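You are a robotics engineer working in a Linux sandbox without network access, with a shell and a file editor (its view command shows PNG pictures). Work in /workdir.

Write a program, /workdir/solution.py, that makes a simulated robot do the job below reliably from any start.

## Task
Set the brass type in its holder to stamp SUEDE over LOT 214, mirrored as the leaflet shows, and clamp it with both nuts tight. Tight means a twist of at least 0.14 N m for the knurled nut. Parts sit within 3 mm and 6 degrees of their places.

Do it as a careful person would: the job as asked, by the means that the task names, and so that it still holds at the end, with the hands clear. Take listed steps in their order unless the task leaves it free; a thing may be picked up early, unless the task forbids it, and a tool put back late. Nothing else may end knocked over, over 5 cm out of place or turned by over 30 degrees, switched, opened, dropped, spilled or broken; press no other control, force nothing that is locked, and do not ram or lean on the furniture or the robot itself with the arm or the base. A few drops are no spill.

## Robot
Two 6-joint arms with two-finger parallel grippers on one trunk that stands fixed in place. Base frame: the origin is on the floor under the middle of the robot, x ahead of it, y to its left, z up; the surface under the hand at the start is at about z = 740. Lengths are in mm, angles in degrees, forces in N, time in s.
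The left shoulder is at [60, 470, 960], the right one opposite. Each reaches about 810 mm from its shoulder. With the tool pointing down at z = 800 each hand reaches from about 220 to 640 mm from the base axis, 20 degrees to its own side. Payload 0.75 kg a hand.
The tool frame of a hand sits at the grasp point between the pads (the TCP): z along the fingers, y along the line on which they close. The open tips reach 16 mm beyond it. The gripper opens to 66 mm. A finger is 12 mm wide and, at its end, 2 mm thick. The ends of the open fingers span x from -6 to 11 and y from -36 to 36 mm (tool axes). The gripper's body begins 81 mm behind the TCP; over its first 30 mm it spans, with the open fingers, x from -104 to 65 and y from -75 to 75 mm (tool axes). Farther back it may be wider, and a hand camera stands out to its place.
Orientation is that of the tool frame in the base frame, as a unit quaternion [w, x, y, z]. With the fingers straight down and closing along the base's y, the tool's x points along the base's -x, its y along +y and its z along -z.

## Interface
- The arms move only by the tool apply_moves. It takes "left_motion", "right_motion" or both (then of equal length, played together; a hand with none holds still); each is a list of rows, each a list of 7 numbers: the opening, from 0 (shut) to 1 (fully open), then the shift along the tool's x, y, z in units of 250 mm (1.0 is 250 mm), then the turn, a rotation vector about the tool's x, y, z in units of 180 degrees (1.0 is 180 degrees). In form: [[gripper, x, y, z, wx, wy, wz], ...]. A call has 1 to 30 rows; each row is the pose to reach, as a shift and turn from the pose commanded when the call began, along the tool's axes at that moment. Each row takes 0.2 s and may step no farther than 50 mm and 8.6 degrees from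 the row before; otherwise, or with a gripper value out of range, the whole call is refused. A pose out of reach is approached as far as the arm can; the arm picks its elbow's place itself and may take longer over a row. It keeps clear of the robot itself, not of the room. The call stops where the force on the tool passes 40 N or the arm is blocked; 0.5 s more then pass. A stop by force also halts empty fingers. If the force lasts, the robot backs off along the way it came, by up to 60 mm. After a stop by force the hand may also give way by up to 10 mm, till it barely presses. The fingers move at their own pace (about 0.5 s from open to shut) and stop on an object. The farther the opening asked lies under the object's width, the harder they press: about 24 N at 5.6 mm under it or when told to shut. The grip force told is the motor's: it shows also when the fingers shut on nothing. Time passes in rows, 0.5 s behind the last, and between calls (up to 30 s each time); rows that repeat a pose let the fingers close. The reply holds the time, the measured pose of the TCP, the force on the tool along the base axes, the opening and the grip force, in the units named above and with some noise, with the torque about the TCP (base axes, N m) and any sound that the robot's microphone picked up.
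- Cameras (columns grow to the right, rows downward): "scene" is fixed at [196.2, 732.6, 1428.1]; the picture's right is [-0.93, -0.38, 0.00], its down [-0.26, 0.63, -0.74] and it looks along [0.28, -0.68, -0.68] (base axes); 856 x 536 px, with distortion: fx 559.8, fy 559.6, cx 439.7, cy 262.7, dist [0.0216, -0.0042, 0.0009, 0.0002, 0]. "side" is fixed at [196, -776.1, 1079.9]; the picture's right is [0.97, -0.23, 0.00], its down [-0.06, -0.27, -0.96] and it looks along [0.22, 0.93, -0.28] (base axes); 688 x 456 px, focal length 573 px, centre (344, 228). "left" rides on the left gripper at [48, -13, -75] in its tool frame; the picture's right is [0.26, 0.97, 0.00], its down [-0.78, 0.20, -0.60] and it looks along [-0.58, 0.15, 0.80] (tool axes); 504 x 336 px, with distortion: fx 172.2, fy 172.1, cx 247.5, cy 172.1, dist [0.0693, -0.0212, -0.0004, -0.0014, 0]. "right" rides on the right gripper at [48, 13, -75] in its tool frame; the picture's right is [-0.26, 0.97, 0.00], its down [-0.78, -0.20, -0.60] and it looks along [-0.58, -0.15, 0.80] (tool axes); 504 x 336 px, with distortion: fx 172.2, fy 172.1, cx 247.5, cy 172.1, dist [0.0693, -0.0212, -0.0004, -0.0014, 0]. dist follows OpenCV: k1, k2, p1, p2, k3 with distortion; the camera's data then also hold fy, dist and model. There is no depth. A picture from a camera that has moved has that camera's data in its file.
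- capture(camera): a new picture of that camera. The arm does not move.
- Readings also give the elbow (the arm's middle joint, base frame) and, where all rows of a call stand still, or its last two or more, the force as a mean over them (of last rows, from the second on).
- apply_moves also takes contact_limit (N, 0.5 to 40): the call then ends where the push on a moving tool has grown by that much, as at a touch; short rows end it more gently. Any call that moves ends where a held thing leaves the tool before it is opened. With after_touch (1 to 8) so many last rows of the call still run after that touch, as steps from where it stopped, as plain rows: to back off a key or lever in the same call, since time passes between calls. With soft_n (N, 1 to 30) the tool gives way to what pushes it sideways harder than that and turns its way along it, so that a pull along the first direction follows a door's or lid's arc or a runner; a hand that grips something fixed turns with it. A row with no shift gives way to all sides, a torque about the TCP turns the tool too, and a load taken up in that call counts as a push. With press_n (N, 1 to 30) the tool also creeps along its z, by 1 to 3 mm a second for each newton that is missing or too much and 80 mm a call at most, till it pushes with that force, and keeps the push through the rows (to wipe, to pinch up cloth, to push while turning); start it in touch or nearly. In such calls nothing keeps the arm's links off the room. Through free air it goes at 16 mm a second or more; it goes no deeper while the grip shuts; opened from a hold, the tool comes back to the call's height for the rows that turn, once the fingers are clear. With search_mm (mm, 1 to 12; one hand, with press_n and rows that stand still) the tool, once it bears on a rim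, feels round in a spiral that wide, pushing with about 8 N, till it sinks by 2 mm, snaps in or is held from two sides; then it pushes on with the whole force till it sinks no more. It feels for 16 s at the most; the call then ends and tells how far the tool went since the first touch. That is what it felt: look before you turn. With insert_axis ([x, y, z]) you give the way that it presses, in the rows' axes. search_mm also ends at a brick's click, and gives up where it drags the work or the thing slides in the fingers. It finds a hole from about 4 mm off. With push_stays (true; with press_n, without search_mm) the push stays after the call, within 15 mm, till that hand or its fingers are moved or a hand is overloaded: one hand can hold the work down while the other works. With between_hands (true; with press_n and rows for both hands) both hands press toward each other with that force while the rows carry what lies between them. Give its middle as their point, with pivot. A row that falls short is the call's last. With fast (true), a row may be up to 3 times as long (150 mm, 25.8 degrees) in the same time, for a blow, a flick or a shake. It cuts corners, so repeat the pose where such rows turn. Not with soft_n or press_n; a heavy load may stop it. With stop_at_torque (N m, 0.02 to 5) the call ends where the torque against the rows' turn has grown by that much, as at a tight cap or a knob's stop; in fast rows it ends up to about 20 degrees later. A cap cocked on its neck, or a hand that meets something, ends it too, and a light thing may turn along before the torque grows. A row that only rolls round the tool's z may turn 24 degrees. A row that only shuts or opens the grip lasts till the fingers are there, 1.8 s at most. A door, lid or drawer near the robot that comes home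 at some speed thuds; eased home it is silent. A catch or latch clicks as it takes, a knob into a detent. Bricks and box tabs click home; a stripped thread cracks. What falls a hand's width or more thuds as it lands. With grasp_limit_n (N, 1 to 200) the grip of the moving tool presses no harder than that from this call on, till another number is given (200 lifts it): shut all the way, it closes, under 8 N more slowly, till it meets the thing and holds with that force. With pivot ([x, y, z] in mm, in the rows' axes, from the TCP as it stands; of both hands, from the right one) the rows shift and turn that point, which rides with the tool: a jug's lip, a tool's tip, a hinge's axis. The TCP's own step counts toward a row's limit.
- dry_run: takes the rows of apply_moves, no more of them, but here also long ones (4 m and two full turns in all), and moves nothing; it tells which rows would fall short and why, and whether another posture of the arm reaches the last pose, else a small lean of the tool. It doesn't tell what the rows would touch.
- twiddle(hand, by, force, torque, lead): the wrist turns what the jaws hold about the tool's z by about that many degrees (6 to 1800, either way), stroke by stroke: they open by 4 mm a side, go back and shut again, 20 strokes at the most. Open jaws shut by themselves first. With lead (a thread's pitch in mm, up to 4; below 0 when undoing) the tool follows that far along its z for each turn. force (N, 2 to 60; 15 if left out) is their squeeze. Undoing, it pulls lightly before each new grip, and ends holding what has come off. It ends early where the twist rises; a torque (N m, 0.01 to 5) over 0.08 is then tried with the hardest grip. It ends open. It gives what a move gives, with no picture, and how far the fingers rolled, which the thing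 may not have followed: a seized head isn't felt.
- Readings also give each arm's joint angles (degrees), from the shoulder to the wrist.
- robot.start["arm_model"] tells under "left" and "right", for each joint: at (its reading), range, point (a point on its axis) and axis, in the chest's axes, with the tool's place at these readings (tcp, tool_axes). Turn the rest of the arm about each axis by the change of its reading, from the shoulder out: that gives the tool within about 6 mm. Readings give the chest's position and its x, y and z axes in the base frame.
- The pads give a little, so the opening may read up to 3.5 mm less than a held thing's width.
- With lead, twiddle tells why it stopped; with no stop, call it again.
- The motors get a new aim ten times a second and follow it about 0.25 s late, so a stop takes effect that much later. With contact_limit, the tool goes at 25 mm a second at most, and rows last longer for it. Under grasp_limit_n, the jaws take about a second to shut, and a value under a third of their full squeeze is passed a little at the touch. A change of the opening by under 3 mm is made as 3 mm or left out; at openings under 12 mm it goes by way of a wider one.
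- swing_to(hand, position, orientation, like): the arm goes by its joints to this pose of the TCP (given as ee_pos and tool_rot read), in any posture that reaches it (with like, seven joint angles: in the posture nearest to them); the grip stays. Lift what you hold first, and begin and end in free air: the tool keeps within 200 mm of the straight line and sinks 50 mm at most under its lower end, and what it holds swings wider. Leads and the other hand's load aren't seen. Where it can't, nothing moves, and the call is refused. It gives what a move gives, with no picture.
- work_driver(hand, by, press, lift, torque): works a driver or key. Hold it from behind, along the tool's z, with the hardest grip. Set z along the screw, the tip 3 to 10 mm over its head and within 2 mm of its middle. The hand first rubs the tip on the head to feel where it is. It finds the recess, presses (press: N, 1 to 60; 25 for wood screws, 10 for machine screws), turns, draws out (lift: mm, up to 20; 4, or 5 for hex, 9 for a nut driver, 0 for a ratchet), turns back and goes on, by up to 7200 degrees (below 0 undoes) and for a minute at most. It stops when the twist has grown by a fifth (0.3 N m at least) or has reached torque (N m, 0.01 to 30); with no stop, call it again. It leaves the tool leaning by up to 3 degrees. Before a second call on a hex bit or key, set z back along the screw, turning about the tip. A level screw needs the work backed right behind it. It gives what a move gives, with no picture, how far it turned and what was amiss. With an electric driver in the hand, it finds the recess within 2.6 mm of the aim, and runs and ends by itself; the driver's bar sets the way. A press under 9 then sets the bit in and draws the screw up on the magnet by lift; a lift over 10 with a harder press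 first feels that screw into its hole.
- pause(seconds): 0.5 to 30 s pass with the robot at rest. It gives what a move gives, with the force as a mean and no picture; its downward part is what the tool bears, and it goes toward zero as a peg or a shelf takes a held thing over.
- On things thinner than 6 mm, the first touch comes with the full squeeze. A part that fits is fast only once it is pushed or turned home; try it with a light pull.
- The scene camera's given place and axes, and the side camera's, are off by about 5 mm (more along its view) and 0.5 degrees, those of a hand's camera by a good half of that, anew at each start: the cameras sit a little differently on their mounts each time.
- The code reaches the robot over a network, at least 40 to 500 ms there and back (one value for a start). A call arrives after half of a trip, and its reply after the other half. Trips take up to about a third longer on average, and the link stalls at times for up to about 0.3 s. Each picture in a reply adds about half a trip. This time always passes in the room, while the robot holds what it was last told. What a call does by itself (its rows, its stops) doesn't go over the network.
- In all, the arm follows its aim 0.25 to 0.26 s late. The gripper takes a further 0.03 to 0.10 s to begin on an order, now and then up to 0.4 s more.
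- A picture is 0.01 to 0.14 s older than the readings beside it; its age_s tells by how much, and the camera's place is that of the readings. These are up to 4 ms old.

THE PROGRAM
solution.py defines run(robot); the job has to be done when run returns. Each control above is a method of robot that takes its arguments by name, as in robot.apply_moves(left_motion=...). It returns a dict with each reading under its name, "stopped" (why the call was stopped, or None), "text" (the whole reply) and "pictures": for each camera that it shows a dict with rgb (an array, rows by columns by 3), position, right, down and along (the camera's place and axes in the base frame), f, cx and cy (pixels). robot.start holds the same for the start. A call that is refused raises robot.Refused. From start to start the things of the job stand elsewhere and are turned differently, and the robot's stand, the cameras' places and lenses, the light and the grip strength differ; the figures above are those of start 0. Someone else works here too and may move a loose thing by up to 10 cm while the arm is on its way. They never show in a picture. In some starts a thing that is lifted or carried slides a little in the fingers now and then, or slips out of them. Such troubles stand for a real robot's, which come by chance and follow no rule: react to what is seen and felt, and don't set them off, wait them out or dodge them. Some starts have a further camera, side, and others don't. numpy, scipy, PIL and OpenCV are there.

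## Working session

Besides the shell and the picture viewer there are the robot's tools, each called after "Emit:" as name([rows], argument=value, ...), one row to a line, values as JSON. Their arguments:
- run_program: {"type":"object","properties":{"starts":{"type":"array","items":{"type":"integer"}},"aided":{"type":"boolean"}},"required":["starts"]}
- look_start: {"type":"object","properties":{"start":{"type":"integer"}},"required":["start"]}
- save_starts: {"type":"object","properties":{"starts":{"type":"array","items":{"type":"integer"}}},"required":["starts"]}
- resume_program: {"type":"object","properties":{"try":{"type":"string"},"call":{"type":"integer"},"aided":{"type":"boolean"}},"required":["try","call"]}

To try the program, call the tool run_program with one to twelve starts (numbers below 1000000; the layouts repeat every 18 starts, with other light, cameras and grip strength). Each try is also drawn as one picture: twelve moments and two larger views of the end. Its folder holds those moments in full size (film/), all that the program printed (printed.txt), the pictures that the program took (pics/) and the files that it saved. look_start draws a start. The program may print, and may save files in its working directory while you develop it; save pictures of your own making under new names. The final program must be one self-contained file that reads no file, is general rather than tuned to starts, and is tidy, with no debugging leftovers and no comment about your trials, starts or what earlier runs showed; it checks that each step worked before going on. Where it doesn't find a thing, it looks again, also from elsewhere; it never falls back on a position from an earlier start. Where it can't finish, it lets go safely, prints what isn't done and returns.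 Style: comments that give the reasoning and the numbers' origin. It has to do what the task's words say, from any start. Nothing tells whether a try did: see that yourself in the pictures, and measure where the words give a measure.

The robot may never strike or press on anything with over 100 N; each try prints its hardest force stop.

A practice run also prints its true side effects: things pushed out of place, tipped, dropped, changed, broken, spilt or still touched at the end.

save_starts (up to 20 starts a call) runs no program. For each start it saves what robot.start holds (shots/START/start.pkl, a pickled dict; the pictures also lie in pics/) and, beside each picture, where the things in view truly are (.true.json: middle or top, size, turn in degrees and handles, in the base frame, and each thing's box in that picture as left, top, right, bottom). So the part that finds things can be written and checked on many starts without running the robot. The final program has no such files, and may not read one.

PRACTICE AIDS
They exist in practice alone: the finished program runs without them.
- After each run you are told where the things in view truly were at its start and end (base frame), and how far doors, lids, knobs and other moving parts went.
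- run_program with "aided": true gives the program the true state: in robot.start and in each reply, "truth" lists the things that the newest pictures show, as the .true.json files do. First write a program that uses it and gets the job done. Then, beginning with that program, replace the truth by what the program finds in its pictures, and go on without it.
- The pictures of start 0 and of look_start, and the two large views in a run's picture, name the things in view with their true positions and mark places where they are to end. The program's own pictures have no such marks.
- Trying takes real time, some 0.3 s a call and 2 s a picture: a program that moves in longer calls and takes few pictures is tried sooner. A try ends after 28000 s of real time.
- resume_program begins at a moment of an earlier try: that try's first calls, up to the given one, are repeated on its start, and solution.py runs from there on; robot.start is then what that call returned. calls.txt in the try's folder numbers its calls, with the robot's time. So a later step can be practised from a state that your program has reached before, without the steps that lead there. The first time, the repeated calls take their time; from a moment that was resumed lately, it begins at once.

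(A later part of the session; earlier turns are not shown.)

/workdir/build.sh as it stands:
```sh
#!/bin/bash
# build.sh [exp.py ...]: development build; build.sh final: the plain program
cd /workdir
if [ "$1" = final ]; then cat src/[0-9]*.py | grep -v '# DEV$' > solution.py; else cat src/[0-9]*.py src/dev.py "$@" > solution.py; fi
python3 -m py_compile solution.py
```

```bash
cd /workdir && cat src/30_arm.py src/dev.py
```

```text
# ---------------------------------------------------------------- the arm

# From arm_model: upper arm (300 mm long, cranked by 59.55), forearm, wrist to TCP.
UPPER, CRANK, FOREARM, HAND = 305.85, np.arctan2(59.55, 300), 300.0, 199.8
# Joints: heading, shoulder, elbow, forearm roll, wrist pitch, wrist roll. These limits stay
# inside the real ones, and off the stretched elbow and the straight wrist.
LOWEST, HIGHEST = rad([-150, -40, 29, -100, 14, -168]), rad([150, 67.5, 165, 100, 120, 168])
OPEN = 66.0
TRUNK_X = 180.0     # by dry_run, the robot keeps its hands ahead of x = 171 at the most
# Small turns, the smallest first.
TWISTS = np.array([turn(v) for v in sorted(rad(list(itertools.product(np.arange(-3, 4) * 0.6, repeat=3))), key=norm)])


def joint_frames(shoulder, q):
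    """Tool pose, and each joint's axis and a point on it."""
    heading = turn(Z * q[0])
    elbow = shoulder + heading @ [np.sin(q[1] + CRANK), 0, np.cos(q[1] + CRANK)] * UPPER
    fore = heading @ turn(Y * (q[1] + q[2] - np.pi / 2))
    wrist = elbow + fore[:, 0] * FOREARM
    hand = fore @ turn(X * q[3]) @ turn(Y * q[4])
    R = (hand @ turn(X * q[5]))[:, ::-1] * [-1, 1, 1]
    axes = np.array([Z, heading[:, 1], heading[:, 1], fore[:, 0], hand[:, 1], hand[:, 0]])
    points = np.array([shoulder, shoulder, elbow, wrist, wrist, wrist])
    return pose(wrist + hand[:, 0] * HAND, R), axes, points


def solve_joints(shoulder, T):
    """Elbow-up joint angles for tool poses (..., 4, 4); NaN where out of reach."""
    R = T[..., :3, :3]
    wrist = T[..., :3, 3] - R[..., 2] * HAND - shoulder
    out, span = norm(wrist[..., :2], axis=-1), norm(wrist, axis=-1)
    cosine = (UPPER ** 2 + span ** 2 - FOREARM ** 2) / (2 * UPPER * span)
    upper = np.arctan2(out, wrist[..., 2]) - np.arccos(np.where(cosine < 1, cosine, np.nan))
    fore = np.arctan2(out - UPPER * np.sin(upper), wrist[..., 2] - UPPER * np.cos(upper))
    heading = np.arctan2(wrist[..., 1], wrist[..., 0])
    c, s = np.cos(heading), np.sin(heading)
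    ahead = np.stack([c * np.sin(fore), s * np.sin(fore), np.cos(fore)], -1)
    side = np.stack([-s, c, 0 * c], -1)
    M = np.stack([ahead, side, np.cross(ahead, side)], -2) @ R
    return np.stack([heading, upper - CRANK, fore - upper + CRANK,
                     np.arctan2(M[..., 1, 2], -M[..., 2, 2]), np.arccos(M[..., 0, 2].clip(-1, 1)),
                     np.arctan2(M[..., 0, 1], -M[..., 0, 0])], -1)


def weight_torques(q):
    """Rough gravity torque on each joint (N m), for links of 0.8, 0.7 and 0.9 kg."""
    q1, q2, q3, q4 = (q[..., j] for j in range(1, 5))
    level, steep = np.sin(q1 + q2), -np.cos(q1 + q2)
    hand = 0.79 * (level * np.cos(q4) - steep * np.cos(q3) * np.sin(q4))
    elbow = 3.68 * level + hand
    return np.stack([0 * q1, 6.0 * np.sin(q1 + CRANK) + elbow, elbow,
                     -0.79 * level * np.sin(q3) * np.sin(q4),
                     0.79 * (level * np.cos(q3) * np.cos(q4) - steep * np.sin(q4)), 0 * q1], -1)


class Arm:
    """One arm with its camera. Poses are true ones, in the frame of the mat's grid.

    The readings differ from the truth by joint offsets, wrist sag, the camera's seat and the
    grid's phase; all are fitted to the camera poses that the grid gives.
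    """

    # Unknowns and their expected sizes: 6 joint offsets, wrist sag (per N m), the camera's
    # turn and shift on its seat, the shoulder's shift against the grid.
    SPREAD = np.r_[rad([0.7, 0.5, 0.5, 3, 3, 3, 0.1, 0.3, 0.3, 0.3]), 3.5, 3.5, 3.5, 30, 30, 1.5]
    TYPICAL = np.r_[np.zeros(6), rad(-0.2), np.zeros(9)]

    def __init__(self, robot, name):
        self.robot, self.name = robot, name
        self.side = 1.0 if name == "left" else -1.0
        start = robot.start
        model, chest = start["arm_model"][name], np.array(start["chest position"], float)
        self.shoulder = np.round(chest) + model["point"][1]
        self.gains = white_balance(start["pictures"][name]["rgb"])
        # The camera's nominal seat, as the robot's description gives it.
        right, along = [0.2561 * self.side, 0.9667, 0], [-0.5768, 0.153 * self.side, 0.8024]
        self.seat = pose([48.1, -12.8 * self.side, -74.2],
                         nearest_rotation(np.array([right, np.cross(along, right), along]).T))
        self.fit, self.sightings = self.TYPICAL.copy(), []
        self.drift = np.zeros(3)        # what the last close picture left unexplained
        self.bias = np.zeros((2, 6))    # learnt corrections of the friction band's two edges
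        self.opening = OPEN
        self.take(start)
        self.command = self.nominal(self.q - self.band(self.q).mean(0))

    # ---- kinematics and calibration

    def nominal(self, q):
        return joint_frames(self.shoulder, q)[0]

    def joint_errors(self, q):
        return self.fit[:6] + self.fit[6] * weight_torques(q) * [0, 0, 0, 1, 1, 0]

    def tool_at(self, q):
        return shifted(self.nominal(q + self.joint_errors(q)), self.fit[13:] + self.drift)

    @property
    def tool(self):
        return self.tool_at(self.q)

    @property
    def camera(self):
        """The camera's true pose in the tool frame."""
        return pose(self.seat[:3, 3] + self.fit[10:13], turn(self.fit[7:10]) @ self.seat[:3, :3])

    def joints_for(self, T):
        q = solve_joints(self.shoulder + self.fit[13:] + self.drift, T)
        return q - self.joint_errors(q)

    def slack(self, T):
        """Degrees left to the nearest joint limit at tool poses T; negative if out of reach.

        The trunk is a limit too; 3 mm from it count as a degree.
        """
        q = self.joints_for(T)
        ahead = (T[..., 0, :3] @ PALM_CORNERS.T).min(-1) + T[..., 0, 3] - self.fit[13] - TRUNK_X
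        return np.nan_to_num(np.minimum(deg(np.minimum(q - LOWEST, HIGHEST - q).min(-1)), ahead / 3), nan=-99)

    def calibrate(self):
        """Robust least squares over the sightings, to about 0.3 mm and 0.1 degrees each."""
        self.drift = np.zeros(3)
        precision = np.r_[np.full(3, 1 / 0.3), np.full(3, 1 / rad(0.1))]
        for scale in (1e3, 10, 4, 3) if len(self.sightings) < 12 else (3,):
            H, g = np.diag(self.SPREAD ** -2), (self.TYPICAL - self.fit) / self.SPREAD ** 2
            for q, seen in self.sightings[-40:]:
                T, axes, points = joint_frames(self.shoulder + self.fit[13:], q + self.joint_errors(q))
                C, J = T @ self.camera, np.zeros((6, 16))
                J[:, :6] = np.c_[np.cross(axes, C[:3, 3] - points), axes].T
                J[:, 6] = J[:, 3:5] @ weight_torques(q)[3:5]
                J[3:, 7:10] = J[:3, 10:13] = T[:3, :3]
                J[:3, 13:] = np.eye(3)
                miss = np.r_[wrap(seen[:3, 3] - C[:3, 3], 50), turn_of(seen[:3, :3] @ C[:3, :3].T)]
                J, miss = J * precision[:, None], miss * precision
                w = 1 / (1 + miss @ miss / 6 / scale ** 2)
                H, g = H + w * J.T @ J, g + w * J.T @ miss
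            self.fit = self.fit + np.linalg.solve(H, g)

    def look(self):
        """Takes a picture, locates it on the grid if it can, and learns from that."""
        view = View(self.robot.capture(camera=self.name)["pictures"][self.name], self.gains)
        self.q = solve_joints(self.shoulder, view.T @ inv(self.seat))
        view.q, view.arm = self.q, self
        view.T = self.tool @ self.camera
        view = view.without(finger_solids(self.tool, self.gap))
        rough = len(self.sightings) < 6
        view.located = locate_on_grid(view, rough)
        if view.located is not None:
            self.sightings.append((self.q, view.located))
            self.calibrate()
        self.place(view)
        self.drift = self.drift + (view.T @ inv(self.camera) - self.tool)[:3, 3]
        return view

    def place(self, view):
        """Gives the view its best known pose."""
        view.T = self.tool_at(view.q) @ self.camera
        if view.located is not None:
            view.T = pose(view.eye + wrap(view.located[:3, 3] - view.eye, 50), view.located[:3, :3])

    # ---- readings

    def take(self, reply):
        """Joint angles come in steps of 0.1 degrees; the finer TCP reading sharpens them."""
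        self.reply = reply
        self.gap = reply[self.name + "_finger_gap"]
        q = rad(np.delete(reply[self.name + "_joint angles"], 2)) * np.where(
            [1, 0, 0, 1, 0, 1], -self.side, 1)
        T, axes, points = joint_frames(self.shoulder, q)
        w, x, y, z = reply[self.name + "_tool_rot"]
        miss = np.r_[reply[self.name + "_ee_pos"] - T[:3, 3],
                     turn_of(Rotation.from_quat([x, y, z, w]).as_matrix() @ T[:3, :3].T)]
        precision = np.r_[np.full(3, rad(0.04) / 0.05), np.ones(3)]
        J = np.c_[np.cross(axes, T[:3, 3] - points), axes].T * precision[:, None]
        self.q = q + np.linalg.solve(J.T @ J + np.eye(6), J.T @ (miss * precision))

    # ---- motion

    def band(self, q):
        """Where each joint rests against its aim after rising and after falling.

        Friction and sag both grow with the load; the figures (degrees, and degrees per N m)
        are a line fit to the readings after free moves.
        """
        load = weight_torques(q)
        return self.bias + rad([[-0.17, -0.51, -0.57, -0.11, -0.17, -0.2]
                                + load * [0, 0.11, 0.18, 0.65, 0.4, 0],
                                [0.15, 0.51, 0.36, 0.14, 0.2, 0.14]
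                                + load * [0, 0.28, 0.11, 0.65, 0.4, 0]])

    def aim_for(self, q, way):
        """The command that brings the joints to q, `way` being +1, -1 or 0 (at ease) for each."""
        low, high = self.band(q)
        return self.nominal(q - (low + high) / 2 + way * (high - low) / 2)

    def send(self, commands, opening=None, hold=0, turning=8.2, **options):
        """Plays commanded poses as rows, splitting those that step too far."""
        if opening is not None:
            self.opening = float(np.clip(opening, 0, OPEN))
        rows, last = [], self.command
        for T in commands:
            parts = int(max(norm(T[:3, 3] - last[:3, 3]) / 48, angle(T, last) / turning)) + 1
            rows += [between(last, T, (k + 1) / parts) for k in range(parts)]
            last = T
        rows += [last] * hold
        for first in range(0, len(rows), 30):
            steps = [inv(self.command) @ T for T in rows[first:first + 30]]
            motion = np.round([[self.opening / OPEN, *T[:3, 3] / 250, *turn_of(T[:3, :3]) / np.pi]
                               for T in steps], 4)
            self.take(self.robot.apply_moves(**{self.name + "_motion": motion.tolist()}, **options))
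            self.command = self.command @ pose(motion[-1, 1:4] * 250, turn(motion[-1, 4:] * np.pi))
            if self.reply["stopped"] or "out of reach" in self.reply["text"]:
                # The command has been changed: to the measured pose, or to one in reach.
                measured = "now the measured one" in self.reply["text"]
                self.command = self.nominal(self.q) if measured else self.aim_for(self.q, 0)
                raise Trouble(f"the {self.name} arm was stopped: {self.reply['stopped'] or 'out of reach'}")

    def follow(self, path, opening=None, ease=True, learning=0.35, **options):
        """Goes through joint positions, one a row, leading each joint by its friction.

        With `ease` the aim ends in the middle of the friction band, where nothing creeps.
        The band is corrected by a share (`learning`) of the miss; 0 suits moves into contact.
        """
        path = np.vstack([self.q, path])
        if np.isnan(path).any():
            raise Trouble("a straight move leaves the arm's reach")
        ways = np.clip(np.diff(path, axis=0) / rad(0.04), -1, 1)
        commands = [self.aim_for(q, way) for q, way in zip(path, [ways[0], *ways])]
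        if ease:
            commands += [commands[-1], commands[-1], self.aim_for(path[-1], 0)]
        self.send(commands, opening, **options)
        miss = self.q - path[-1]
        if learning and abs(miss).max() > rad(3):       # free moves end within a degree
            raise Trouble(f"the {self.name} arm did not get where it was sent")
        last_run = (np.diff(path, axis=0)[::-1] * np.cumprod(ways[::-1] * ways[-1] > 0, axis=0)).sum(0)
        way = ways[-1] * (abs(last_run) > rad(0.25))
        self.bias += learning * miss.clip(-rad(1), rad(1)) * abs(way) * np.where([way > 0, way < 0], 1, 0.55)

    def swing_path(self, start, end):
        """A straight line in joint space, at up to 35 mm and 7 degrees a row."""
        way = norm((self.tool_at(start) - self.tool_at(end))[:3, 3])
        rows = int(max(way / 35, deg(abs(end - start)).max() / 7)) + 1
        return start + np.outer(np.r_[np.arange(1, rows) / rows, 1 - 0.2 / rows, 1], end - start)

    def line_path(self, start, end, step):
        """A straight line between tool poses, at `step` mm a row; NaN where out of reach."""
        rows = int(max(norm((end - start)[:3, 3]) / step, angle(start, end) / 5)) + 1
        return self.joints_for(np.array([between(start, end, (k + 1) / rows) for k in range(rows)]))

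    def swing(self, q, opening=None, **options):
        self.follow(self.swing_path(self.q, q), opening, **options)

    def line(self, T, opening=None, step=12.0, **options):
        self.follow(self.line_path(self.tool, T, step), opening, **options)

    def approach(self, T, back, rows=2, **options):
        """Comes to T in a straight line from T shifted by `back`, with every joint moving.

        A joint that stands still is anywhere in its friction band, but one that moves is at the
        band's edge. So the tool also turns by a degree or two about the TCP on its way.
        """
        starts = np.tile(shifted(T, back), (len(TWISTS), 1, 1))
        starts[:, :3, :3] = TWISTS @ T[:3, :3]
        runs = deg(self.joints_for(T) - self.joints_for(starts))
        start = starts[np.argmax(np.nan_to_num(abs(runs) / [0.4, 0.5, 0.8, 0.8, 0.8, 0.8]).min(1).clip(0, 1))]
        shares = np.r_[0, np.linspace(0, 1, rows + 1)]
        self.follow(np.vstack([self.line_path(self.tool, start, 12),
                               self.joints_for(np.array([between(start, T, s) for s in shares]))]), **options)

    def settle(self, T, sideways, height, back=6 * Z):
        """Repeats a short approach, which scatters by about 0.6 mm, until the TCP is close to T's."""
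        for tries in range(12):
            miss = (self.tool - T)[:3, 3]
            allowance = 1 + 0.15 * max(tries - 4, 0)
            if norm(miss[:2]) < sideways * allowance and abs(miss[2]) < height * allowance:
                return
            self.approach(T, back, learning=max(0.7 / (1 + tries), 0.25))
        raise Trouble(f"the {self.name} arm does not settle")

    def grip(self, opening):
        self.send([], opening, hold=4)

    def spin(self, degrees, **options):
        """Rolls the wrist alone, so that the tool's axis stays where it is."""
        parts = int(abs(degrees) / 160) + 1
        for _ in range(parts):
            self.send([self.command @ pose(R=about(Z, degrees / parts))], turning=22, **options)

    @property
    def twist(self):
        """The torque (N m) against a forward spin. It is the roll motor's alone, so only that
        joint's friction is in it: 0.03 on average, scattering by 0.045 from move to move."""
        return -np.dot(self.reply[self.name + "_moment"], self.nominal(self.q)[:3, 2])

    def resync(self):
        """In free air: an absolute move, after which the commanded pose is known again."""
        self.bias[:] = 0
        T = self.aim_for(self.q, 0)
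        x, y, z, w = Rotation.from_matrix(T[:3, :3]).as_quat().tolist()
        self.take(self.robot.swing_to(hand=self.name, position=T[:3, 3].tolist(),
                                      orientation=[w, x, y, z],
                                      like=self.reply[self.name + "_joint angles"]))
        self.command = T


# ---- development only
import pickle, time, traceback, builtins
np.set_printoptions(precision=2,suppress=True,linewidth=170)
class Spy:
    def __init__(s,r): s.r=r; s.start=r.start; s.Refused=r.Refused; s.log=[('start',{},r.start)]; s.truth=r.start.get('truth'); s.now=0
    def __getattr__(s,name):
        def call(**kw):
            rep=getattr(s.r,name)(**kw); s.log.append((name,kw,rep)); s.now=rep.get('time_s',s.now); return rep
        return call
VIEWS=[]; DUMP={}; SPY=[]
def say(*a):
    with open('say.txt','a') as f: builtins.print(f'[{len(SPY[0].log)-1} {SPY[0].now:.0f}s]',*a,file=f)
_look=Arm.look
def look(self,*a,**k):
    v=_look(self,*a,**k); v.call=len(self.robot.log)-1; v.gap=self.gap; v.cam=self.camera; VIEWS.append(v); return v
Arm.look=look
FOLLOW=DUMP['follow']=[]
_follow=Arm.follow
def follow(self,path,opening=None,ease=True,learning=.35,**o):
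    q0,free=self.q,learning>0; _follow(self,path,opening,ease,learning,**o)
    FOLLOW.append(dict(call=len(self.robot.log)-1,arm=self.name,q0=q0,path=path,q=self.q,bias=self.bias.copy(),ease=ease,free=free,cmd=self.command,shoulder=self.shoulder))
Arm.follow=follow
def state_of(b):
    th=lambda t:t and dict(name=t.name,T=t.T,score=t.score,parts=[(p.outline,p.z0,p.z1) for p in t.shape.parts])
    L=b.layout
    return dict(fits=[a.fit.copy() for a in b.arms],sight=[list(a.sightings) for a in b.arms],bias=[a.bias.copy() for a in b.arms],
        layout=L and dict(low=L.low,high=L.high,middle=L.middle,front=L.front,fixtures=[th(t) for t in L.fixtures]),
        holder=th(b.holder),rest=th(b.rest),loose=[th(t) for t in b.loose],fitted=[th(t) for t in b.fitted])
def checkpoint(b,key,**more):
    th=lambda t:t and dict(name=t.name,T=t.T,score=t.score,parts=[(p.outline,p.z0,p.z1) for p in t.shape.parts])
    s=state_of(b); s.update(call=len(b.robot.log)-1,held=th(b.held),active=b.active and b.active.name,more=more,origin=b.origin,placed={k:b.fitted.index(t) for k,t in b.placed.items() if t in b.fitted},
        arms=[{k:copy.deepcopy(v) for k,v in a.__dict__.items() if k not in('robot','reply')} for a in b.arms],
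        plain={k:copy.deepcopy(v) for k,v in b.__dict__.items() if k not in('placed','astray','robot','arms','layout','holder','rest','loose','fitted','active','held','random') and isinstance(v,(int,float,dict,set,list,tuple))})
    DUMP[key]=s
def thing_of(t):
    if t is None: return None
    if t['name'] in SHAPES: return Thing(t['name'],t['T'],score=t['score'])
    parts=[Prism(*p) for p in t['parts']]
    return Thing(t['name'],t['T'],Shape(parts,[p.edges(1.8) if t['name']=='type' else p.edges(200) for p in parts]),t['score'])
def restore(spy,s):
    b=Job.__new__(Job); b.robot=spy; b.arms=[]; b.random=np.random.default_rng(0); b.__dict__.update(s.get('plain',{}))
    for a in s['arms']:
        arm=Arm.__new__(Arm); arm.__dict__.update(a); arm.robot=spy; b.arms.append(arm)
        if arm.name+'_ee_pos' in spy.start: arm.take(spy.start)
    L=b.layout=Layout.__new__(Layout); L.__dict__.update(s['layout']); L.fixtures=[thing_of(t) for t in L.fixtures]
    L.leaflet=L.fixtures[0]; L.boards=[t for t in L.fixtures if t.name=='board']
    b.holder,b.rest,b.held=(thing_of(s[k]) for k in ('holder','rest','held'))
    b.loose=[thing_of(t) for t in s['loose']]; b.fitted=[thing_of(t) for t in s['fitted']]
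    b.astray=[]; b.placed={k:b.fitted[i] for k,i in s.get('placed',{}).items()}; b.origin=s.get('origin')
    b.active={a.name:a for a in b.arms}.get(s['active']); return b
def dump(spy):
    vs=[dict(call=v.call,T=v.T,arm=v.arm.name,gains=v.arm.gains,gap=v.gap,cam=v.arm.camera,q=v.q,located=v.located,tag=getattr(v,'tag',None),load=getattr(v,'load',None)) for v in VIEWS]
    fits={v.arm.name:v.arm.fit for v in VIEWS}
    pickle.dump(dict(log=spy.log,views=vs,fits=fits,dump=DUMP),open('log.pkl','wb'))
def truth_miss(b,name,T):
    """estimate minus the nearest true thing, in the frame tied to the holder"""
    rep=b.robot.log[-1][2]
    if not rep.get('truth'): return ''
    th=rep['truth']; th=th['things'] if isinstance(th,dict) else th
    h=[t for t in th if 'holder' in t['name']]
    if h and 'off' not in DUMP and b.holder: DUMP['off']=(apply(b.holder.T,[0,-3.1,0])-h[0]['centre'])*[1,1,0]
    if 'off' not in DUMP or not th: return ''
    t=min(th,key=lambda t:norm(T[:3,3]-DUMP['off']-t['centre']))
    return f"true{T[:3,3]-DUMP['off']-t['centre']} yaw {wrap(yaw(T)-t['yaw'],180):.0f} tilt {tilt(T):.0f}/{t['tilt']}"
real_run=run
def main(spy): real_run(spy)
def run(robot):
    spy=Spy(robot); SPY.append(spy)
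    try: main(spy)
    except Exception as e:
        say(traceback.format_exc()); builtins.print('EXC',repr(e)[:100])
    finally: dump(spy)
```

```bash
cd /workdir && cat src/60_bench.py src/65_plan.py
```

```text
# ---------------------------------------------------------------- moving about and looking

TRAVEL_Z = MAT_Z + 48       # 6 mm over the tallest loose thing: type set in the holder
STOCK = {"bar": 1, "nut": 2, "type": 13, "spacer": 1}       # 11 sorts for the job and 2 spares


class Bench:
    """Both arms and what is known of the things on the table."""

    def __init__(self, robot):
        self.robot = robot
        self.arms = [Arm(robot, "left"), Arm(robot, "right")]
        self.layout = self.holder = self.rest = None
        self.loose = []         # types, spacer, bar and nuts that lie about
        self.fitted = []        # what is in or on the holder
        self.active = None      # the one arm that is not parked
        self.held = None        # what it holds, posed in its tool frame
        self.origin = None      # the tool's pose when it took that
        self.astray = []        # things that have to be looked for
        self.random = np.random.default_rng(0)

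    # ---- keeping clear

    def obstacles(self, skip=()):
        things = [*self.layout.fixtures, self.holder, self.rest, *self.loose, *self.fitted]
        return [thing for thing in things if thing and thing not in skip]

    def room(self, poses, gap, skip=(), load=None, floor=MAT_Z):
        """The least clearance (mm, up to 20) of the hand and its load at each of the tool poses."""
        local, extra = hand_points(gap)
        if load is not None:
            local, extra = np.vstack([local, load]), np.r_[extra, np.zeros(len(load))]
        poses = np.reshape(poses, (-1, 4, 4))
        points = local @ poses[:, :3, :3].transpose(0, 2, 1) + poses[:, None, :3, 3]
        least = (points[..., 2] - extra).min(1) - floor
        low, high = points.min((0, 1)), points.max((0, 1))
        for thing in self.obstacles(skip):
            a, b = thing.corners.min(0) - 26, thing.corners.max(0) + 26
            if (a < high).all() and (b > low).all():
                rows, columns = np.nonzero(((points > a) & (points < b)).all(-1))
                np.minimum.at(least, rows, thing.distance(points[rows, columns]) - extra[columns])
        return np.minimum(least, 20)

    def grounds(self, xy):
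        """The heights on which something at about xy may rest."""
        board, holder = self.layout.inside_board(xy), -self.holder.beside(xy)
        return ([MAT_Z] * int(max(board, holder) < 12) + [BOARD_TOP] * int(board > -12)
                + [HOLDER_TOP] * int(holder > -8) + [HOLDER_TOP - POCKET_DEPTH] * int(holder > 8))

    def free_spots(self, moving):
        """Places with room for a piece and the fingers, closest together where both arms reach."""
        layout = self.layout
        xy = Plan(layout.low + 35, layout.high - 35, 8.0).xy.reshape(-1, 2)
        others = [thing for thing in self.obstacles([moving]) if thing.name != "board"]
        depth = layout.inside_board(xy)
        xy = xy[(np.min([thing.beside(xy) for thing in others], 0) > 32) & ((depth > 22) | (depth < -30))]
        reach = np.max([norm(xy - arm.shoulder[:2], axis=1) for arm in self.arms], 0)
        spots = []
        for point in xy[np.argsort(reach)]:
            if len(spots) < 12 and all(norm(point - spot[:2]) > 36 + 6 * len(spots) for spot in spots):
                spots.append(np.array([*point, self.grounds(point)[0]]))
        return spots

    def load_points(self):
        return self.held and apply(self.held.T, self.held.shape.marks[::3, :3])

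    def hover(self, T, load=None, gap=OPEN):
        """The pose straight over T from which the hand may travel."""
        points = hand_points(gap)[0] if load is None else np.vstack([hand_points(gap)[0], load])
        return shifted(T, Z * max(TRAVEL_Z + 4 - apply(T, points)[:, 2].min(), 0))

    def use(self, arm):
        if self.active not in (None, arm):
            self.park(self.active)
        self.active = arm

    def park(self, arm):
        """Out to its own side, clear of the other arm and of the job."""
        goal = pose([270, arm.side * 410, 930], DOWN)
        if self.layout:
            self.travel(arm, goal, OPEN, ease=False)
        else:
            arm.swing(arm.joints_for(goal), OPEN, ease=False)
        self.active = None

    def travel(self, arm, goal, opening=None, ease=True):
        """Goes to a pose in free air by the lowest clear way, so that a slipping load falls little."""
        self.use(arm)
        load, gap = self.load_points(), max(arm.gap, opening or 0)
        start = arm.tool
        ends = self.room([start, goal], gap, load=load, floor=TRAVEL_Z - 6)
        # Beside the leaflet the way in and out is along x, and the wrist has room to turn only
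        # in front of the shoulder.
        home = arm.joints_for(pose([340, arm.side * 330, 930], DOWN))
        for by_home, back_a, back_b, lift in sorted(
                itertools.product((0, 1), (0, 70, 160), (0, 70, 160), (0, 15, 35, 70, 120)),
                key=lambda way: np.dot(way, [400, 1, 1, 2])):
            A, B = shifted(start, [-back_a, 0, lift]), shifted(goal, [-back_b, 0, lift])
            if min(arm.slack(A) - min(arm.slack(start), 0), arm.slack(B)) < -2:
                continue
            stops = [arm.joints_for(A), arm.joints_for(B)]
            stops[1:1] = [np.r_[home[:5], q[5]] for q in stops] * by_home
            legs = [arm.swing_path(*pair) for pair in zip(stops, stops[1:])]
            path = np.vstack([arm.line_path(start, A, 30)] * bool(lift or back_a) + legs
                             + [arm.line_path(B, goal, 25)] * bool(lift or back_b))
            if np.isnan(path).any():
                continue
            poses = np.array([arm.tool_at(q) for q in path])
            if (arm.slack(poses).min() > min(arm.slack(start), 0) - 2
                    and self.room(poses, gap, load=load, floor=TRAVEL_Z - 6).min() > min(6, ends.min() - 1)):
                return arm.follow(path, opening, ease)
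        raise Trouble("no clear way for the arm")

    # ---- pictures

    def look_at(self, target, distance=110, earlier=()):
        """A picture of a point from about that far, from another side than the earlier views."""
        count, options = 1500, []
        for arm in self.arms:
            uniform = self.random.uniform
            R = Rotation.from_euler("zyz", np.c_[uniform(-180, 180, count), uniform(0, 42, count),
                                                 uniform(-180, 180, count)], True).as_matrix() @ DOWN
            # The fingers hide the picture's lower half.
            ray = np.c_[uniform(-0.5, 0.5, count), uniform(-0.62, -0.3, count), np.ones(count)]
            ray = np.einsum("nij,nj->ni", R @ arm.camera[:3, :3], unit(ray))
            far = distance * uniform(1, 2, count)
            poses = np.tile(np.eye(4), (count, 1, 1))
            poses[:, :3, :3], poses[:, :3, 3] = R, target - ray * far[:, None] - R @ arm.camera[:3, 3]
            cost = (1.5 * far / distance + 6 * (ray[:, 2] + 0.85) ** 2 + 0.5 * (arm is not self.active)
                    + 0.3 * abs(arm.joints_for(poses) - arm.q).max(1))
            for view in earlier:
                cost += 2 * np.exp(-np.sum((ray - unit(target - view.eye)) ** 2, 1) / 0.3)
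            usable = (arm.slack(poses) > 3) & (poses[:, 2, 3] > TRAVEL_Z + 18) & (ray[:, 2] < -0.55)
            options += [(cost[k], arm, poses[k]) for k in np.flatnonzero(usable)]
        for _, arm, T in sorted(options, key=lambda option: option[0])[:300]:
            if self.room(T, OPEN, floor=TRAVEL_Z - 6) > 8:
                self.travel(arm, T, OPEN)
                return arm.look()
        raise Trouble("no place to look from")

    def look_round(self, target, distance, count, views=()):
        views = list(views)
        for _ in range(count):
            views.append(self.look_at(target, distance, views))
        return views

    def mat_middle(self):
        """Roughly where the mat lies sideways, from the first pictures."""
        ys = []
        for arm in self.arms:
            view = View(self.robot.start["pictures"][arm.name], arm.gains)
            pixels = np.argwhere(view.classes["mat"])[::20, ::-1]
            if len(pixels):
                rays = unit(view.rays(pixels)) @ view.T[:3, :3].T
                rays = rays[rays[:, 2] < -0.4]
                ys.extend(view.eye[1] + rays[:, 1] * (MAT_Z - view.eye[2]) / rays[:, 2])
        return np.percentile(ys, [1, 99]).mean() if ys else 0.0

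    def sweep(self, arm, middle):
        """Pictures of an arm's half of the mat; the turns of the wrist also calibrate the arm."""
        self.use(arm)
        views = []
        for x, out, z, spin, lean in ((340, 330, 890, 0, 0), (390, 300, 880, 25, 25), (420, 250, 870, 100, 0),
                                      (350, 190, 880, -20, 0), (400, 150, 890, -35, 25), (330, 40, 880, 20, 0),
                                      (400, 30, 900, 0, 25), (410, 140, 870, -90, 10), (420, 320, 870, -140, 0)):
            T = pose([x, middle + arm.side * out, z], about(Z, spin * arm.side) @ about(Y, -lean) @ DOWN)
            for _ in range(14):
                if arm.slack(T) > 1:
                    arm.swing(arm.joints_for(T), OPEN, ease=False)
                    views.append(arm.look())
                    break
                T = shifted(T, 15 * unit((arm.shoulder - T[:3, 3]) * [1, 1, 0]))
        if len(arm.sightings) < 4:
            raise Trouble(f"the {arm.name} camera cannot make out the mat's grid")
        for view in views:
            arm.place(view)
        return views

    def survey(self):
        """Calibrates the arms, maps the table and takes stock."""
        left, right = self.arms
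        middle = self.mat_middle()
        for arm in self.arms:
            arm.resync()
        self.park(right)
        first = self.sweep(left, middle)
        right.fit[13:15] = left.fit[13:15]
        second = self.sweep(right, middle)
        self.agree(first, second)
        views = first + second
        self.layout = Layout(views)
        for y in (self.layout.low[1] + 90, self.layout.high[1] - 90):       # beside the leaflet
            views.append(self.look_at(np.array([self.layout.high[0] - 130, y, MAT_Z]), 190))
        self.holder = self.layout.find_holder(views) or self.layout.find_holder(self.look_everywhere())
        if not self.holder:
            raise Trouble("the holder is not in view")
        self.loose = []
        for kind in STOCK:
            self.take_stock(views, kind)

    def look_everywhere(self):
        """Pictures of the whole mat, from other places each time."""
        (x0, y0), (x1, y1) = self.layout.low, self.layout.high
        targets = [(x, y) for y in np.linspace(y0 + 70, y1 - 70, 4) for x in (x0 + 80, self.layout.front[0, 3] - 70)]
        targets = [(x1 - 130, y0 + 90), *targets, (x1 - 130, y1 - 90)]
        return [self.look_at(np.array([*xy, MAT_Z]), 170) for xy in targets]

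    def agree(self, first, second):
        """The grid repeats every 50 mm: shifts the right arm's frame to where both see the same."""
        eyes = np.array([view.eye[:2] for view in first + second]).mean(0)
        plan = Plan(eyes - [100, 250], eyes + [300, 250], 5.0)
        a, b = ([plan.painted(views, name, MAT_Z + 10) for name in ("wood", "red", "gold", "blue")]
                for views in (first, second))
        steps = max(itertools.product((-1, 0, 1), repeat=2),
                    key=lambda s: np.sum(a * np.roll(b, (10 * s[1], 10 * s[0]), (1, 2))))
        self.arms[1].fit[13:15] += 50 * np.array(steps)
        for view in second:
            self.arms[1].place(view)

    # ---- taking stock

    def read_upright(self, views, xy):
        thing = max((read_face(views, pose([*xy, ground + 13]), range(0, 360, 10), FLAT)
                     for ground in self.grounds(xy)), key=lambda thing: thing.score)
        return thing if thing.score > 0.9 else None

    def recognise(self, views, kind, xy):
        """What the views show of that kind near xy, or None."""
        thing = kind == "type" and self.read_upright(views, xy)
        if thing:
            return thing
        thing = find_posture(views, kind, xy, self.grounds(xy))
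        if kind == "type":
            read = read_face(views, thing.T, (0, 180), (2, 2, 2, 5, 5, 5))
            if read.score > 0.85:
                return read
        return thing if thing.score > 0.27 and looks_like(views, thing) else None

    def inspect(self, kind, xy):
        """Looks closely, from further sides as long as there is doubt."""
        views = []
        for count in (2, 1, 1):
            views = self.look_round(np.array([*xy, MAT_Z + 14]), 110, count, views)
            thing = self.recognise(views, kind, xy)
            if thing and (thing.score > 0.9 or (len(views) > 2 and thing.score > 0.4)):
                break
        return thing

    def note(self, thing):
        """Adds a thing to the stock, in place of what was thought to be there and of its own old entry."""
        self.loose = [other for other in self.loose if norm(other.at - thing.at) > 11]
        alike = [other for other in self.loose if other.name == thing.name != "type"]
        if alike and len(alike) >= (2 if thing.name in ("E", "nut") else 1):
            self.loose.remove(min(alike, key=lambda other: norm(other.at - thing.at)))
        self.loose.append(thing)

    def take_stock(self, views, kind, near=None):
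        """Adds what is lacking of a kind, from all over the table or from round a point."""
        if kind == "bar":
            bar = self.layout.find_bar(views)
            if bar:
                self.note(bar)
                if abs(bar.at[2] - BAR_ON_REST) < 3:
                    self.rest = Thing("rest", bar.T)
            return
        plan = Plan(self.layout.low - [30, 80], self.layout.high + [0, 80], 2.0)
        free = self.layout.workspace(plan, 45)
        distance = np.full(free.shape, 99) if near is None else norm(plan.xy - near, axis=-1)
        for thing in filter(None, (self.holder, self.rest)):    # they mirror other things' colours
            free &= (thing.beside(plan.xy) > 5) | (distance < 45)
        free &= distance < 130

        def painted(material, z):
            return plan.painted(views, material, MAT_Z + z, self.layout.leaflet)

        if kind == "type":
            spots = plan.spots([(painted("gold", 12) + painted("brass", 12)) / 2], free, 0.1)
        elif kind == "nut":
            spots = plan.spots([painted("black", z) for z in (5, 15)], free, 0.15)
        else:
            spots = plan.spots([painted("grey", z) for z in (9, 20, 30)], free, 0.06)
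        spots = [xy for xy in spots if self.unclaimed(xy)][:self.lacking(kind) + 5]
        if near is not None:
            spots = spots[:3] + [near]
        for xy in spots if kind == "type" else []:
            close = sorted(views, key=lambda view: norm(view.eye - [*xy, MAT_Z]))
            close = [view for view in close if view.sees(view.pixels([[*xy, MAT_Z + 20]]))[0]][:4]
            thing = close and self.unclaimed(xy) and self.read_upright(close, xy)
            if thing:
                self.note(thing)
        for xy in spots:
            thing = self.lacking(kind) > 0 and self.unclaimed(xy) and self.inspect(kind, xy)
            if thing:
                self.note(thing)

    def search(self, thing):
        """Looks for a thing within the 10 cm by which it may have been moved or have fallen."""
        self.loose, self.fitted = ([other for other in things if other is not thing]
                                   for things in (self.loose, self.fitted))
        views = self.look_round(np.array([*thing.at[:2], MAT_Z]), 160, 3)
        if thing is not self.holder:
            return self.take_stock(views, thing.kind, thing.at[:2])
        found = self.layout.find_holder(views) or self.layout.find_holder(self.look_everywhere())
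        if not found:
            raise Lost(thing)
        self.move_holder(found.T)

    def search_everywhere(self, kind):
        self.loose = [thing for thing in self.loose if thing.kind != kind]
        self.take_stock(self.look_everywhere(), kind)

    def move_holder(self, T):
        for thing in self.fitted:
            thing.T = T @ inv(self.holder.T) @ thing.T
        self.holder.T = T

    def unclaimed(self, xy):
        return all(thing.beside(xy) > 5 for thing in self.loose) and all(
            thing.beside(xy) > 0 for thing in self.fitted)

    def lacking(self, kind):
        return STOCK[kind] - sum(thing.kind == kind for thing in self.loose + self.fitted)


# ---------------------------------------------------------------- planning how to move a thing

LEANS = np.arange(0, 360, 7.5)      # the directions of approach about a line of closing
APPROACH, RELEASE = 12.0, 7.0       # how much wider than a thing the fingers come and go
EXTRA_MOVE = 3.0                    # the cost of a move; a lean of 30 degrees costs 1
# Places of the fingertips against the middle of a pinch: to the side of it, and past it.
FINGERTIPS = np.array(list(itertools.product((0, -2, 2, -4, 4), (0,), (4.5, 3.2, 2, 0.5, -1))))
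LOOSE_HOLD = (FINGERTIPS[:, 0] / 7) ** 2 + ((4.5 - FINGERTIPS[:, 2]) / 6) ** 2


def pinches(thing, along=0.0):
    """Where the pads may take a thing: line of closing, middle and width, in its own axes."""
    if thing.name == "nut":
        return [(about(Z, a) @ Y, 0 * Z, NUT) for a in range(0, 360, 20)]
    if thing.name == "bar":         # so flat that it stays as the pads meet it, also askew
        lines = [about(X, roll) @ Y * s for roll in range(-25, 26, 5) for s in (1, -1)]
        return [(line, along * X, abs(line) @ [0, BAR_WIDTH, BAR_HEIGHT]) for line in lines]
    body = thing.shape.parts[1]
    middle, width = Z * (body.z0 + body.z1) / 2, 2 * body.outline[1, 0] + 0.4
    return [(s * axis, middle, size) for axis, size in ((Y, BODY), (X, width)) for s in (1, -1)]


def from_above(line):
    """The tool's axes for closing along a line, with the fingers as steep as they can be."""
    side = unit(np.cross(Z, line))
    return np.array([side, line, np.cross(side, line)]).T


class Move(NamedTuple):
    """An arm takes a thing at the tool pose `grasp` and brings it to `target`."""

    arm: Arm
    grasp: np.ndarray       # in the thing's axes, like the pinch's line and middle
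    line: np.ndarray
    middle: np.ndarray
    width: float
    target: np.ndarray
    rest: np.ndarray        # where the thing comes to rest from there
    final: bool


class Planner:
    """The cheapest chain of moves that takes a thing to one of its goals.

    Far places can be reached only with a leaning hand, and a piece that lies on its side must
    be stood up, so a thing may have to be put down on a free spot and taken anew. The states
    are its present pose, the goals and a set of such resting poses; a grip joins two states if
    it is within reach at both. Clearances are checked only along the best chain.
    """

    def __init__(self, bench, thing, goals, lean_cost=1.0, holds=None):
        self.bench, self.thing = bench, thing
        self.states = np.array([thing.T, *goals, *self.resting_poses()])
        self.final = np.isin(np.arange(len(self.states)), 1 + np.arange(len(goals)))
        self.grips = [(arm, pose(middle, from_above(line) @ about(Y, lean)), width)
                      for arm in bench.arms for line, middle, width in holds or pinches(thing) for lean in LEANS]
        self.frames = np.array([frame for _, frame, _ in self.grips])
        self.checked = {}

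        level = self.costs(self.states, np.eye(3))
        self.take, self.put = level.copy(), level.copy()
        self.roll, self.tip = np.zeros(len(self.grips)), np.zeros(level.shape)
        # Taken a little askew, a piece turns flat to the pads.
        for degrees in () if thing.name == "bar" else (-12, 12):
            cost = self.costs(self.states[:1], about(X, degrees))[0] + 1
            self.roll[cost < self.take[0]], self.take[0] = degrees, np.minimum(cost, self.take[0])
        # Put down tipped about the line of closing, it falls onto its base, if that leaves
        # 8 degrees to toppling. The tool then stands as for a neighbouring lean.
        size = np.ptp(thing.shape.corners, axis=0)
        limit = deg(np.arctan2(np.where(abs(self.frames[:, 1, 1]) > 0.5, size[0], size[1]), size[2])) - 8
        for steps in range(-6, 7):
            cost = np.roll(level.reshape(-1, len(LEANS)), -steps, 1).reshape(level.shape) + abs(steps) / 2
            better = (cost < self.put) & (abs(steps) * LEANS[1] <= limit) & ~self.final[:, None]
            self.tip[better], self.put[better] = steps * LEANS[1], cost[better]
        self.put[0] = np.inf
        self.put[self.final] *= lean_cost
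        if not goals:                   # it is only to be stood up, anywhere
            self.final[1:] = self.states[1:, 2, 2] > 0.99
        self.take[0] += [0.2 * (arm is not bench.active) + 20 * abs(frame[2, 1]) for arm, frame, _ in self.grips]

    def resting_poses(self):
        if self.thing.name == "bar":
            return []
        shape = self.thing.shape
        if self.thing.name == "nut":
            ups, yaws = [Z, -Z], range(0, 360, 20)
        else:
            _, end, side, _ = resting_ups(shape)
            ups = [Z, end, -end, side, side * [1, -1, 1]] if tilt(self.thing.T) > 20 else [Z]
            yaws = range(0, 360, 30)
        return [resting(shape, up, spot[:2], spot[2], degrees)
                for spot in self.bench.free_spots(self.thing) for up in ups for degrees in yaws]

    def costs(self, states, twist):
        """For each state and grip, with the tool turned by `twist`: lean and nearness of limits."""
        T = states[:, None] @ (self.frames @ pose(R=twist) @ pose([-PAD_X, 0, 3 - TIP]))
        cost = np.full(T.shape[:2], np.inf)
        for arm in self.bench.arms:
            steep = (T[..., 2, 2] < -np.cos(rad(53))) & [grip[0] is arm for grip in self.grips]
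            low = T[steep]
            slack = arm.slack(np.array([low, pose(45 * Z) @ low, low @ pose(-45 * Z)])).min(0)
            palm = (low[:, 2, :3] @ PALM_CORNERS.T).min(1) + low[:, 2, 3] - MAT_Z
            lean = deg(np.arccos(-low[:, 2, 2].clip(-1, 1)))
            cost[steep] = np.where((slack > 0) & (palm > 7),
                                   (lean / 30) ** 2 + ramp(slack, 10, 0) + 2 * ramp(palm, 25, 7), np.inf)
        return cost

    def best_chain(self):
        """(from, grip, to) for each move, by value iteration; empty if there is none."""
        to_go = np.where(self.final, 0, np.inf)
        for _ in range(5):
            holding = (self.put + to_go[:, None]).min(0)
            to_go = np.where(self.final, 0, (self.take + holding).min(1) + EXTRA_MOVE)
        chain, state = [], 0
        while np.isfinite(to_go[0]) and not self.final[state]:
            grip = np.argmin(self.take[state] + holding)
            chain.append((state, grip, np.argmin(self.put[:, grip] + to_go)))
            state = chain[-1][2]
        return chain

    def target(self, state, grip):
        T, corners = self.states[state], self.thing.shape.corners
        R = about((T @ self.frames[grip])[:3, 1], self.tip[state, grip]) @ T[:3, :3]
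        return pose(T[:3, 3] + Z * ((corners @ T[2, :3]).min() - (corners @ R[2]).min()), R)

    def grasps(self, grip, askew):
        """The tool's poses in the thing's axes for each of the fingertips' places."""
        frame = self.frames[grip] @ pose(R=about(X, self.roll[grip] * askew))
        grasps = frame @ [pose(place - [PAD_X, 0, TIP]) for place in FINGERTIPS]
        if self.thing.name == "bar":
            # No finger fits between bar and type, so the tips go no deeper than its underside.
            # Held off its middle it droops, so what touches it is centred.
            pads = apply(grasps[0], finger_points(self.grips[grip][2], range(12))[:, :, ::2].reshape(2, -1, 3))
            deeper = frame[:3, 2] * (pads[..., 2].min(1).max() + BAR_HEIGHT / 2 - 0.3) / -frame[2, 2]
            touching = (pads + deeper)[abs(pads[..., 2] + deeper[2]) < BAR_HEIGHT / 2]
            grasps = pose(deeper + X * (frame[0, 3] - touching[:, 0].mean())) @ grasps
        return grasps

    def crowding(self, taking, state, grip):
        """What each place of the fingertips costs at one end of a move; the best is charged once."""
        if (taking, state, grip) not in self.checked:
            width, grasps = self.grips[grip][2], self.grasps(grip, taking and state == 0)
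            poses = (self.states[state] if taking else self.target(state, grip)) @ grasps
            wide = width + (APPROACH if taking else RELEASE)
            if self.thing.name == "bar":
                usable = (FINGERTIPS[:, 0] == 0) & (FINGERTIPS[:, 2] > 3)
            elif self.thing.name == "nut":          # on the wrist's axis
                usable = (FINGERTIPS[:, 0] == PAD_X) & (FINGERTIPS[:, 2] > 0)
            else:                                   # off the piece's own foot
                fingers = finger_points(width + 3, range(0, 24, 2)).reshape(-1, 3)
                usable = np.array([self.thing.shape.distance(apply(T, fingers)).min() > 1.4
                                   for T in self.grasps(grip, False)])
            room = np.where(usable, 20.0, 0)
            # The open hand comes and goes along its fingers, the loaded one straight up and down.
            for height, (way, gap) in itertools.product((0, 7, 18, 35), ((-poses[0, :3, 2], wide), (Z, width + 2))):
                if (room > 0.6).any():
                    raised = pose(way * height) @ poses[room > 0.6]
                    room[room > 0.6] = np.minimum(room[room > 0.6], self.bench.room(raised, gap, [self.thing]))
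            cost = np.where(room > 0.6, 2 * ramp(room, 3, 0) ** 2, np.inf) + LOOSE_HOLD
            (self.take if taking else self.put)[state, grip] += max(cost.min() - 0.3, 0)
            self.checked[taking, state, grip] = cost
        return self.checked[taking, state, grip]

    def first_move(self):
        while len(self.checked) < 1500:
            chain, known = self.best_chain(), len(self.checked)
            if not chain:
                break
            costs = [self.crowding(True, start, grip) + self.crowding(False, end, grip)
                     for start, grip, end in chain]
            blocked = [link for link, cost in zip(chain, costs) if np.isinf(cost.min())]
            if len(self.checked) == known and blocked:      # each end is free, but not for one hold
                self.put[blocked[0][2], blocked[0][1]] = np.inf
            elif len(self.checked) == known:
                _, grip, end = chain[0]
                arm, frame, width = self.grips[grip]
                return Move(arm, self.grasps(grip, True)[costs[0].argmin()], frame[:3, 1], frame[:3, 3], width,
                            self.target(end, grip), self.states[end], self.final[end])
        raise Trouble(f"no way was found to move the {self.thing.name}")
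```

```bash
cd /workdir && ./build.sh && echo built
```

```text
built
```

Emit:
run_program(starts=[7,4], aided=true)

```text
start 7: the program ran to its end; ended at 1511 s after 804 calls; force stops 0; side effects: none; picture: runs/035_start7/film.png
truly, at the start (base frame, mm): type holder middle [400.0, 200.0, 759.0], turned -1.0 degrees; brass type middle [460.0, -117.0, 763.0], turned 144.0 degrees; brass type middle [578.0, 447.0, 753.0], turned 154.0 degrees; brass type middle [439.0, 108.0, 753.0], turned 5.0 degrees; brass type middle [329.0, 399.0, 753.0], turned 31.0 degrees; brass type middle [515.0, 412.0, 753.0], turned 93.0 degrees; brass type middle [557.0, -18.0, 753.0], turned -129.0 degrees; brass type middle [564.0, 331.0, 753.0], turned -107.0 degrees; brass type middle [492.0, 113.0, 753.0], turned 168.0 degrees; spacer block middle [474.0, 408.0, 760.0], turned -143.0 degrees; brass type middle [524.0, 281.0, 753.0], turned 43.0 degrees; brass type middle [467.0, 63.0, 753.0], turned -77.0 degrees; brass type middle [330.0, -167.0, 753.0], turned -152.0 degrees; clamp bar middle [552.0, 151.0, 758.0], turned -90.0 degrees; knurled nut middle [631.0, 488.0, 744.0], turned 89.0 degrees; knurled nut middle [509.0, -153.0, 744.0], turned 176.0 degrees
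truly, at the end (base frame, mm): type holder middle [400.0, 200.0, 759.0], turned -1.0 degrees; brass type middle [442.0, 222.0, 769.0], turned -1.0 degrees; brass type middle [421.0, 222.0, 769.0], turned -1.0 degrees; brass type middle [359.0, 223.0, 769.0], turned -1.0 degrees; brass type middle [380.0, 223.0, 769.0], turned -1.0 degrees; brass type middle [401.0, 222.0, 769.0], turned -1.0 degrees; brass type middle [443.0, 182.0, 769.0], turned -1.0 degrees; brass type middle [427.0, 183.0, 769.0], turned -1.0 degrees; brass type middle [410.0, 183.0, 769.0], turned -1.0 degrees; spacer block middle [397.0, 183.0, 766.0], turned 179.0 degrees; brass type middle [385.0, 183.0, 769.0], turned -1.0 degrees; brass type middle [372.0, 184.0, 769.0], turned -1.0 degrees; brass type middle [357.0, 184.0, 769.0], turned -1.0 degrees; clamp bar middle [400.0, 203.0, 767.0], turned 179.0 degrees; knurled nut middle [482.0, 201.0, 774.0], turned 5.0 degrees; knurled nut middle [318.0, 205.0, 774.0], turned -92.0 degrees

start 4: the program ran to its end; ended at 1508 s after 684 calls; force stops 0; side effects: none; picture: runs/035_start4/film.png
truly, at the start (base frame, mm): type holder middle [407.0, 170.0, 759.0], turned -90.0 degrees; brass type middle [602.0, -190.0, 753.0], turned -39.0 degrees; brass type middle [336.0, 226.0, 753.0], turned -170.0 degrees; brass type middle [527.0, 4.0, 753.0], turned -16.0 degrees; brass type middle [557.0, 503.0, 753.0], turned 151.0 degrees; brass type middle [290.0, 101.0, 753.0], turned 56.0 degrees; brass type middle [326.0, 156.0, 753.0], turned 22.0 degrees; brass type middle [291.0, 314.0, 753.0], turned 85.0 degrees; brass type middle [598.0, -115.0, 753.0], turned -171.0 degrees; spacer block middle [418.0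, 302.0, 760.0], turned 172.0 degrees; brass type middle [436.0, 530.0, 753.0], turned -72.0 degrees; brass type middle [478.0, 253.0, 753.0], turned 52.0 degrees; brass type middle [301.0, -110.0, 753.0], turned 136.0 degrees; clamp bar middle [533.0, 173.0, 758.0], turned -89.0 degrees; knurled nut middle [307.0, 440.0, 744.0], turned -79.0 degrees; knurled nut middle [545.0, -48.0, 744.0], turned -25.0 degrees
truly, at the end (base frame, mm): type holder middle [407.0, 170.0, 759.0], turned -90.0 degrees; brass type middle [430.0, 128.0, 769.0], turned -90.0 degrees; brass type middle [430.0, 149.0, 769.0], turned -90.0 degrees; brass type middle [430.0, 211.0, 769.0], turned -90.0 degrees; brass type middle [430.0, 190.0, 769.0], turned -90.0 degrees; brass type middle [430.0, 169.0, 769.0], turned -90.0 degrees; brass type middle [391.0, 126.0, 769.0], turned -90.0 degrees; brass type middle [391.0, 142.0, 769.0], turned 90.0 degrees; brass type middle [390.0, 159.0, 769.0], turned -90.0 degrees; spacer block middle [391.0, 172.0, 766.0], turned 90.0 degrees; brass type middle [391.0, 184.0, 769.0], turned -90.0 degrees; brass type middle [391.0, 198.0, 769.0], turned 90.0 degrees; brass type middle [390.0, 212.0, 769.0], turned -90.0 degrees; clamp bar middle [410.0, 170.0, 767.0], turned -90.0 degrees; knurled nut middle [410.0, 252.0, 774.0], turned 143.0 degrees; knurled nut middle [410.0, 88.0, 774.0], turned -168.0 degrees
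```

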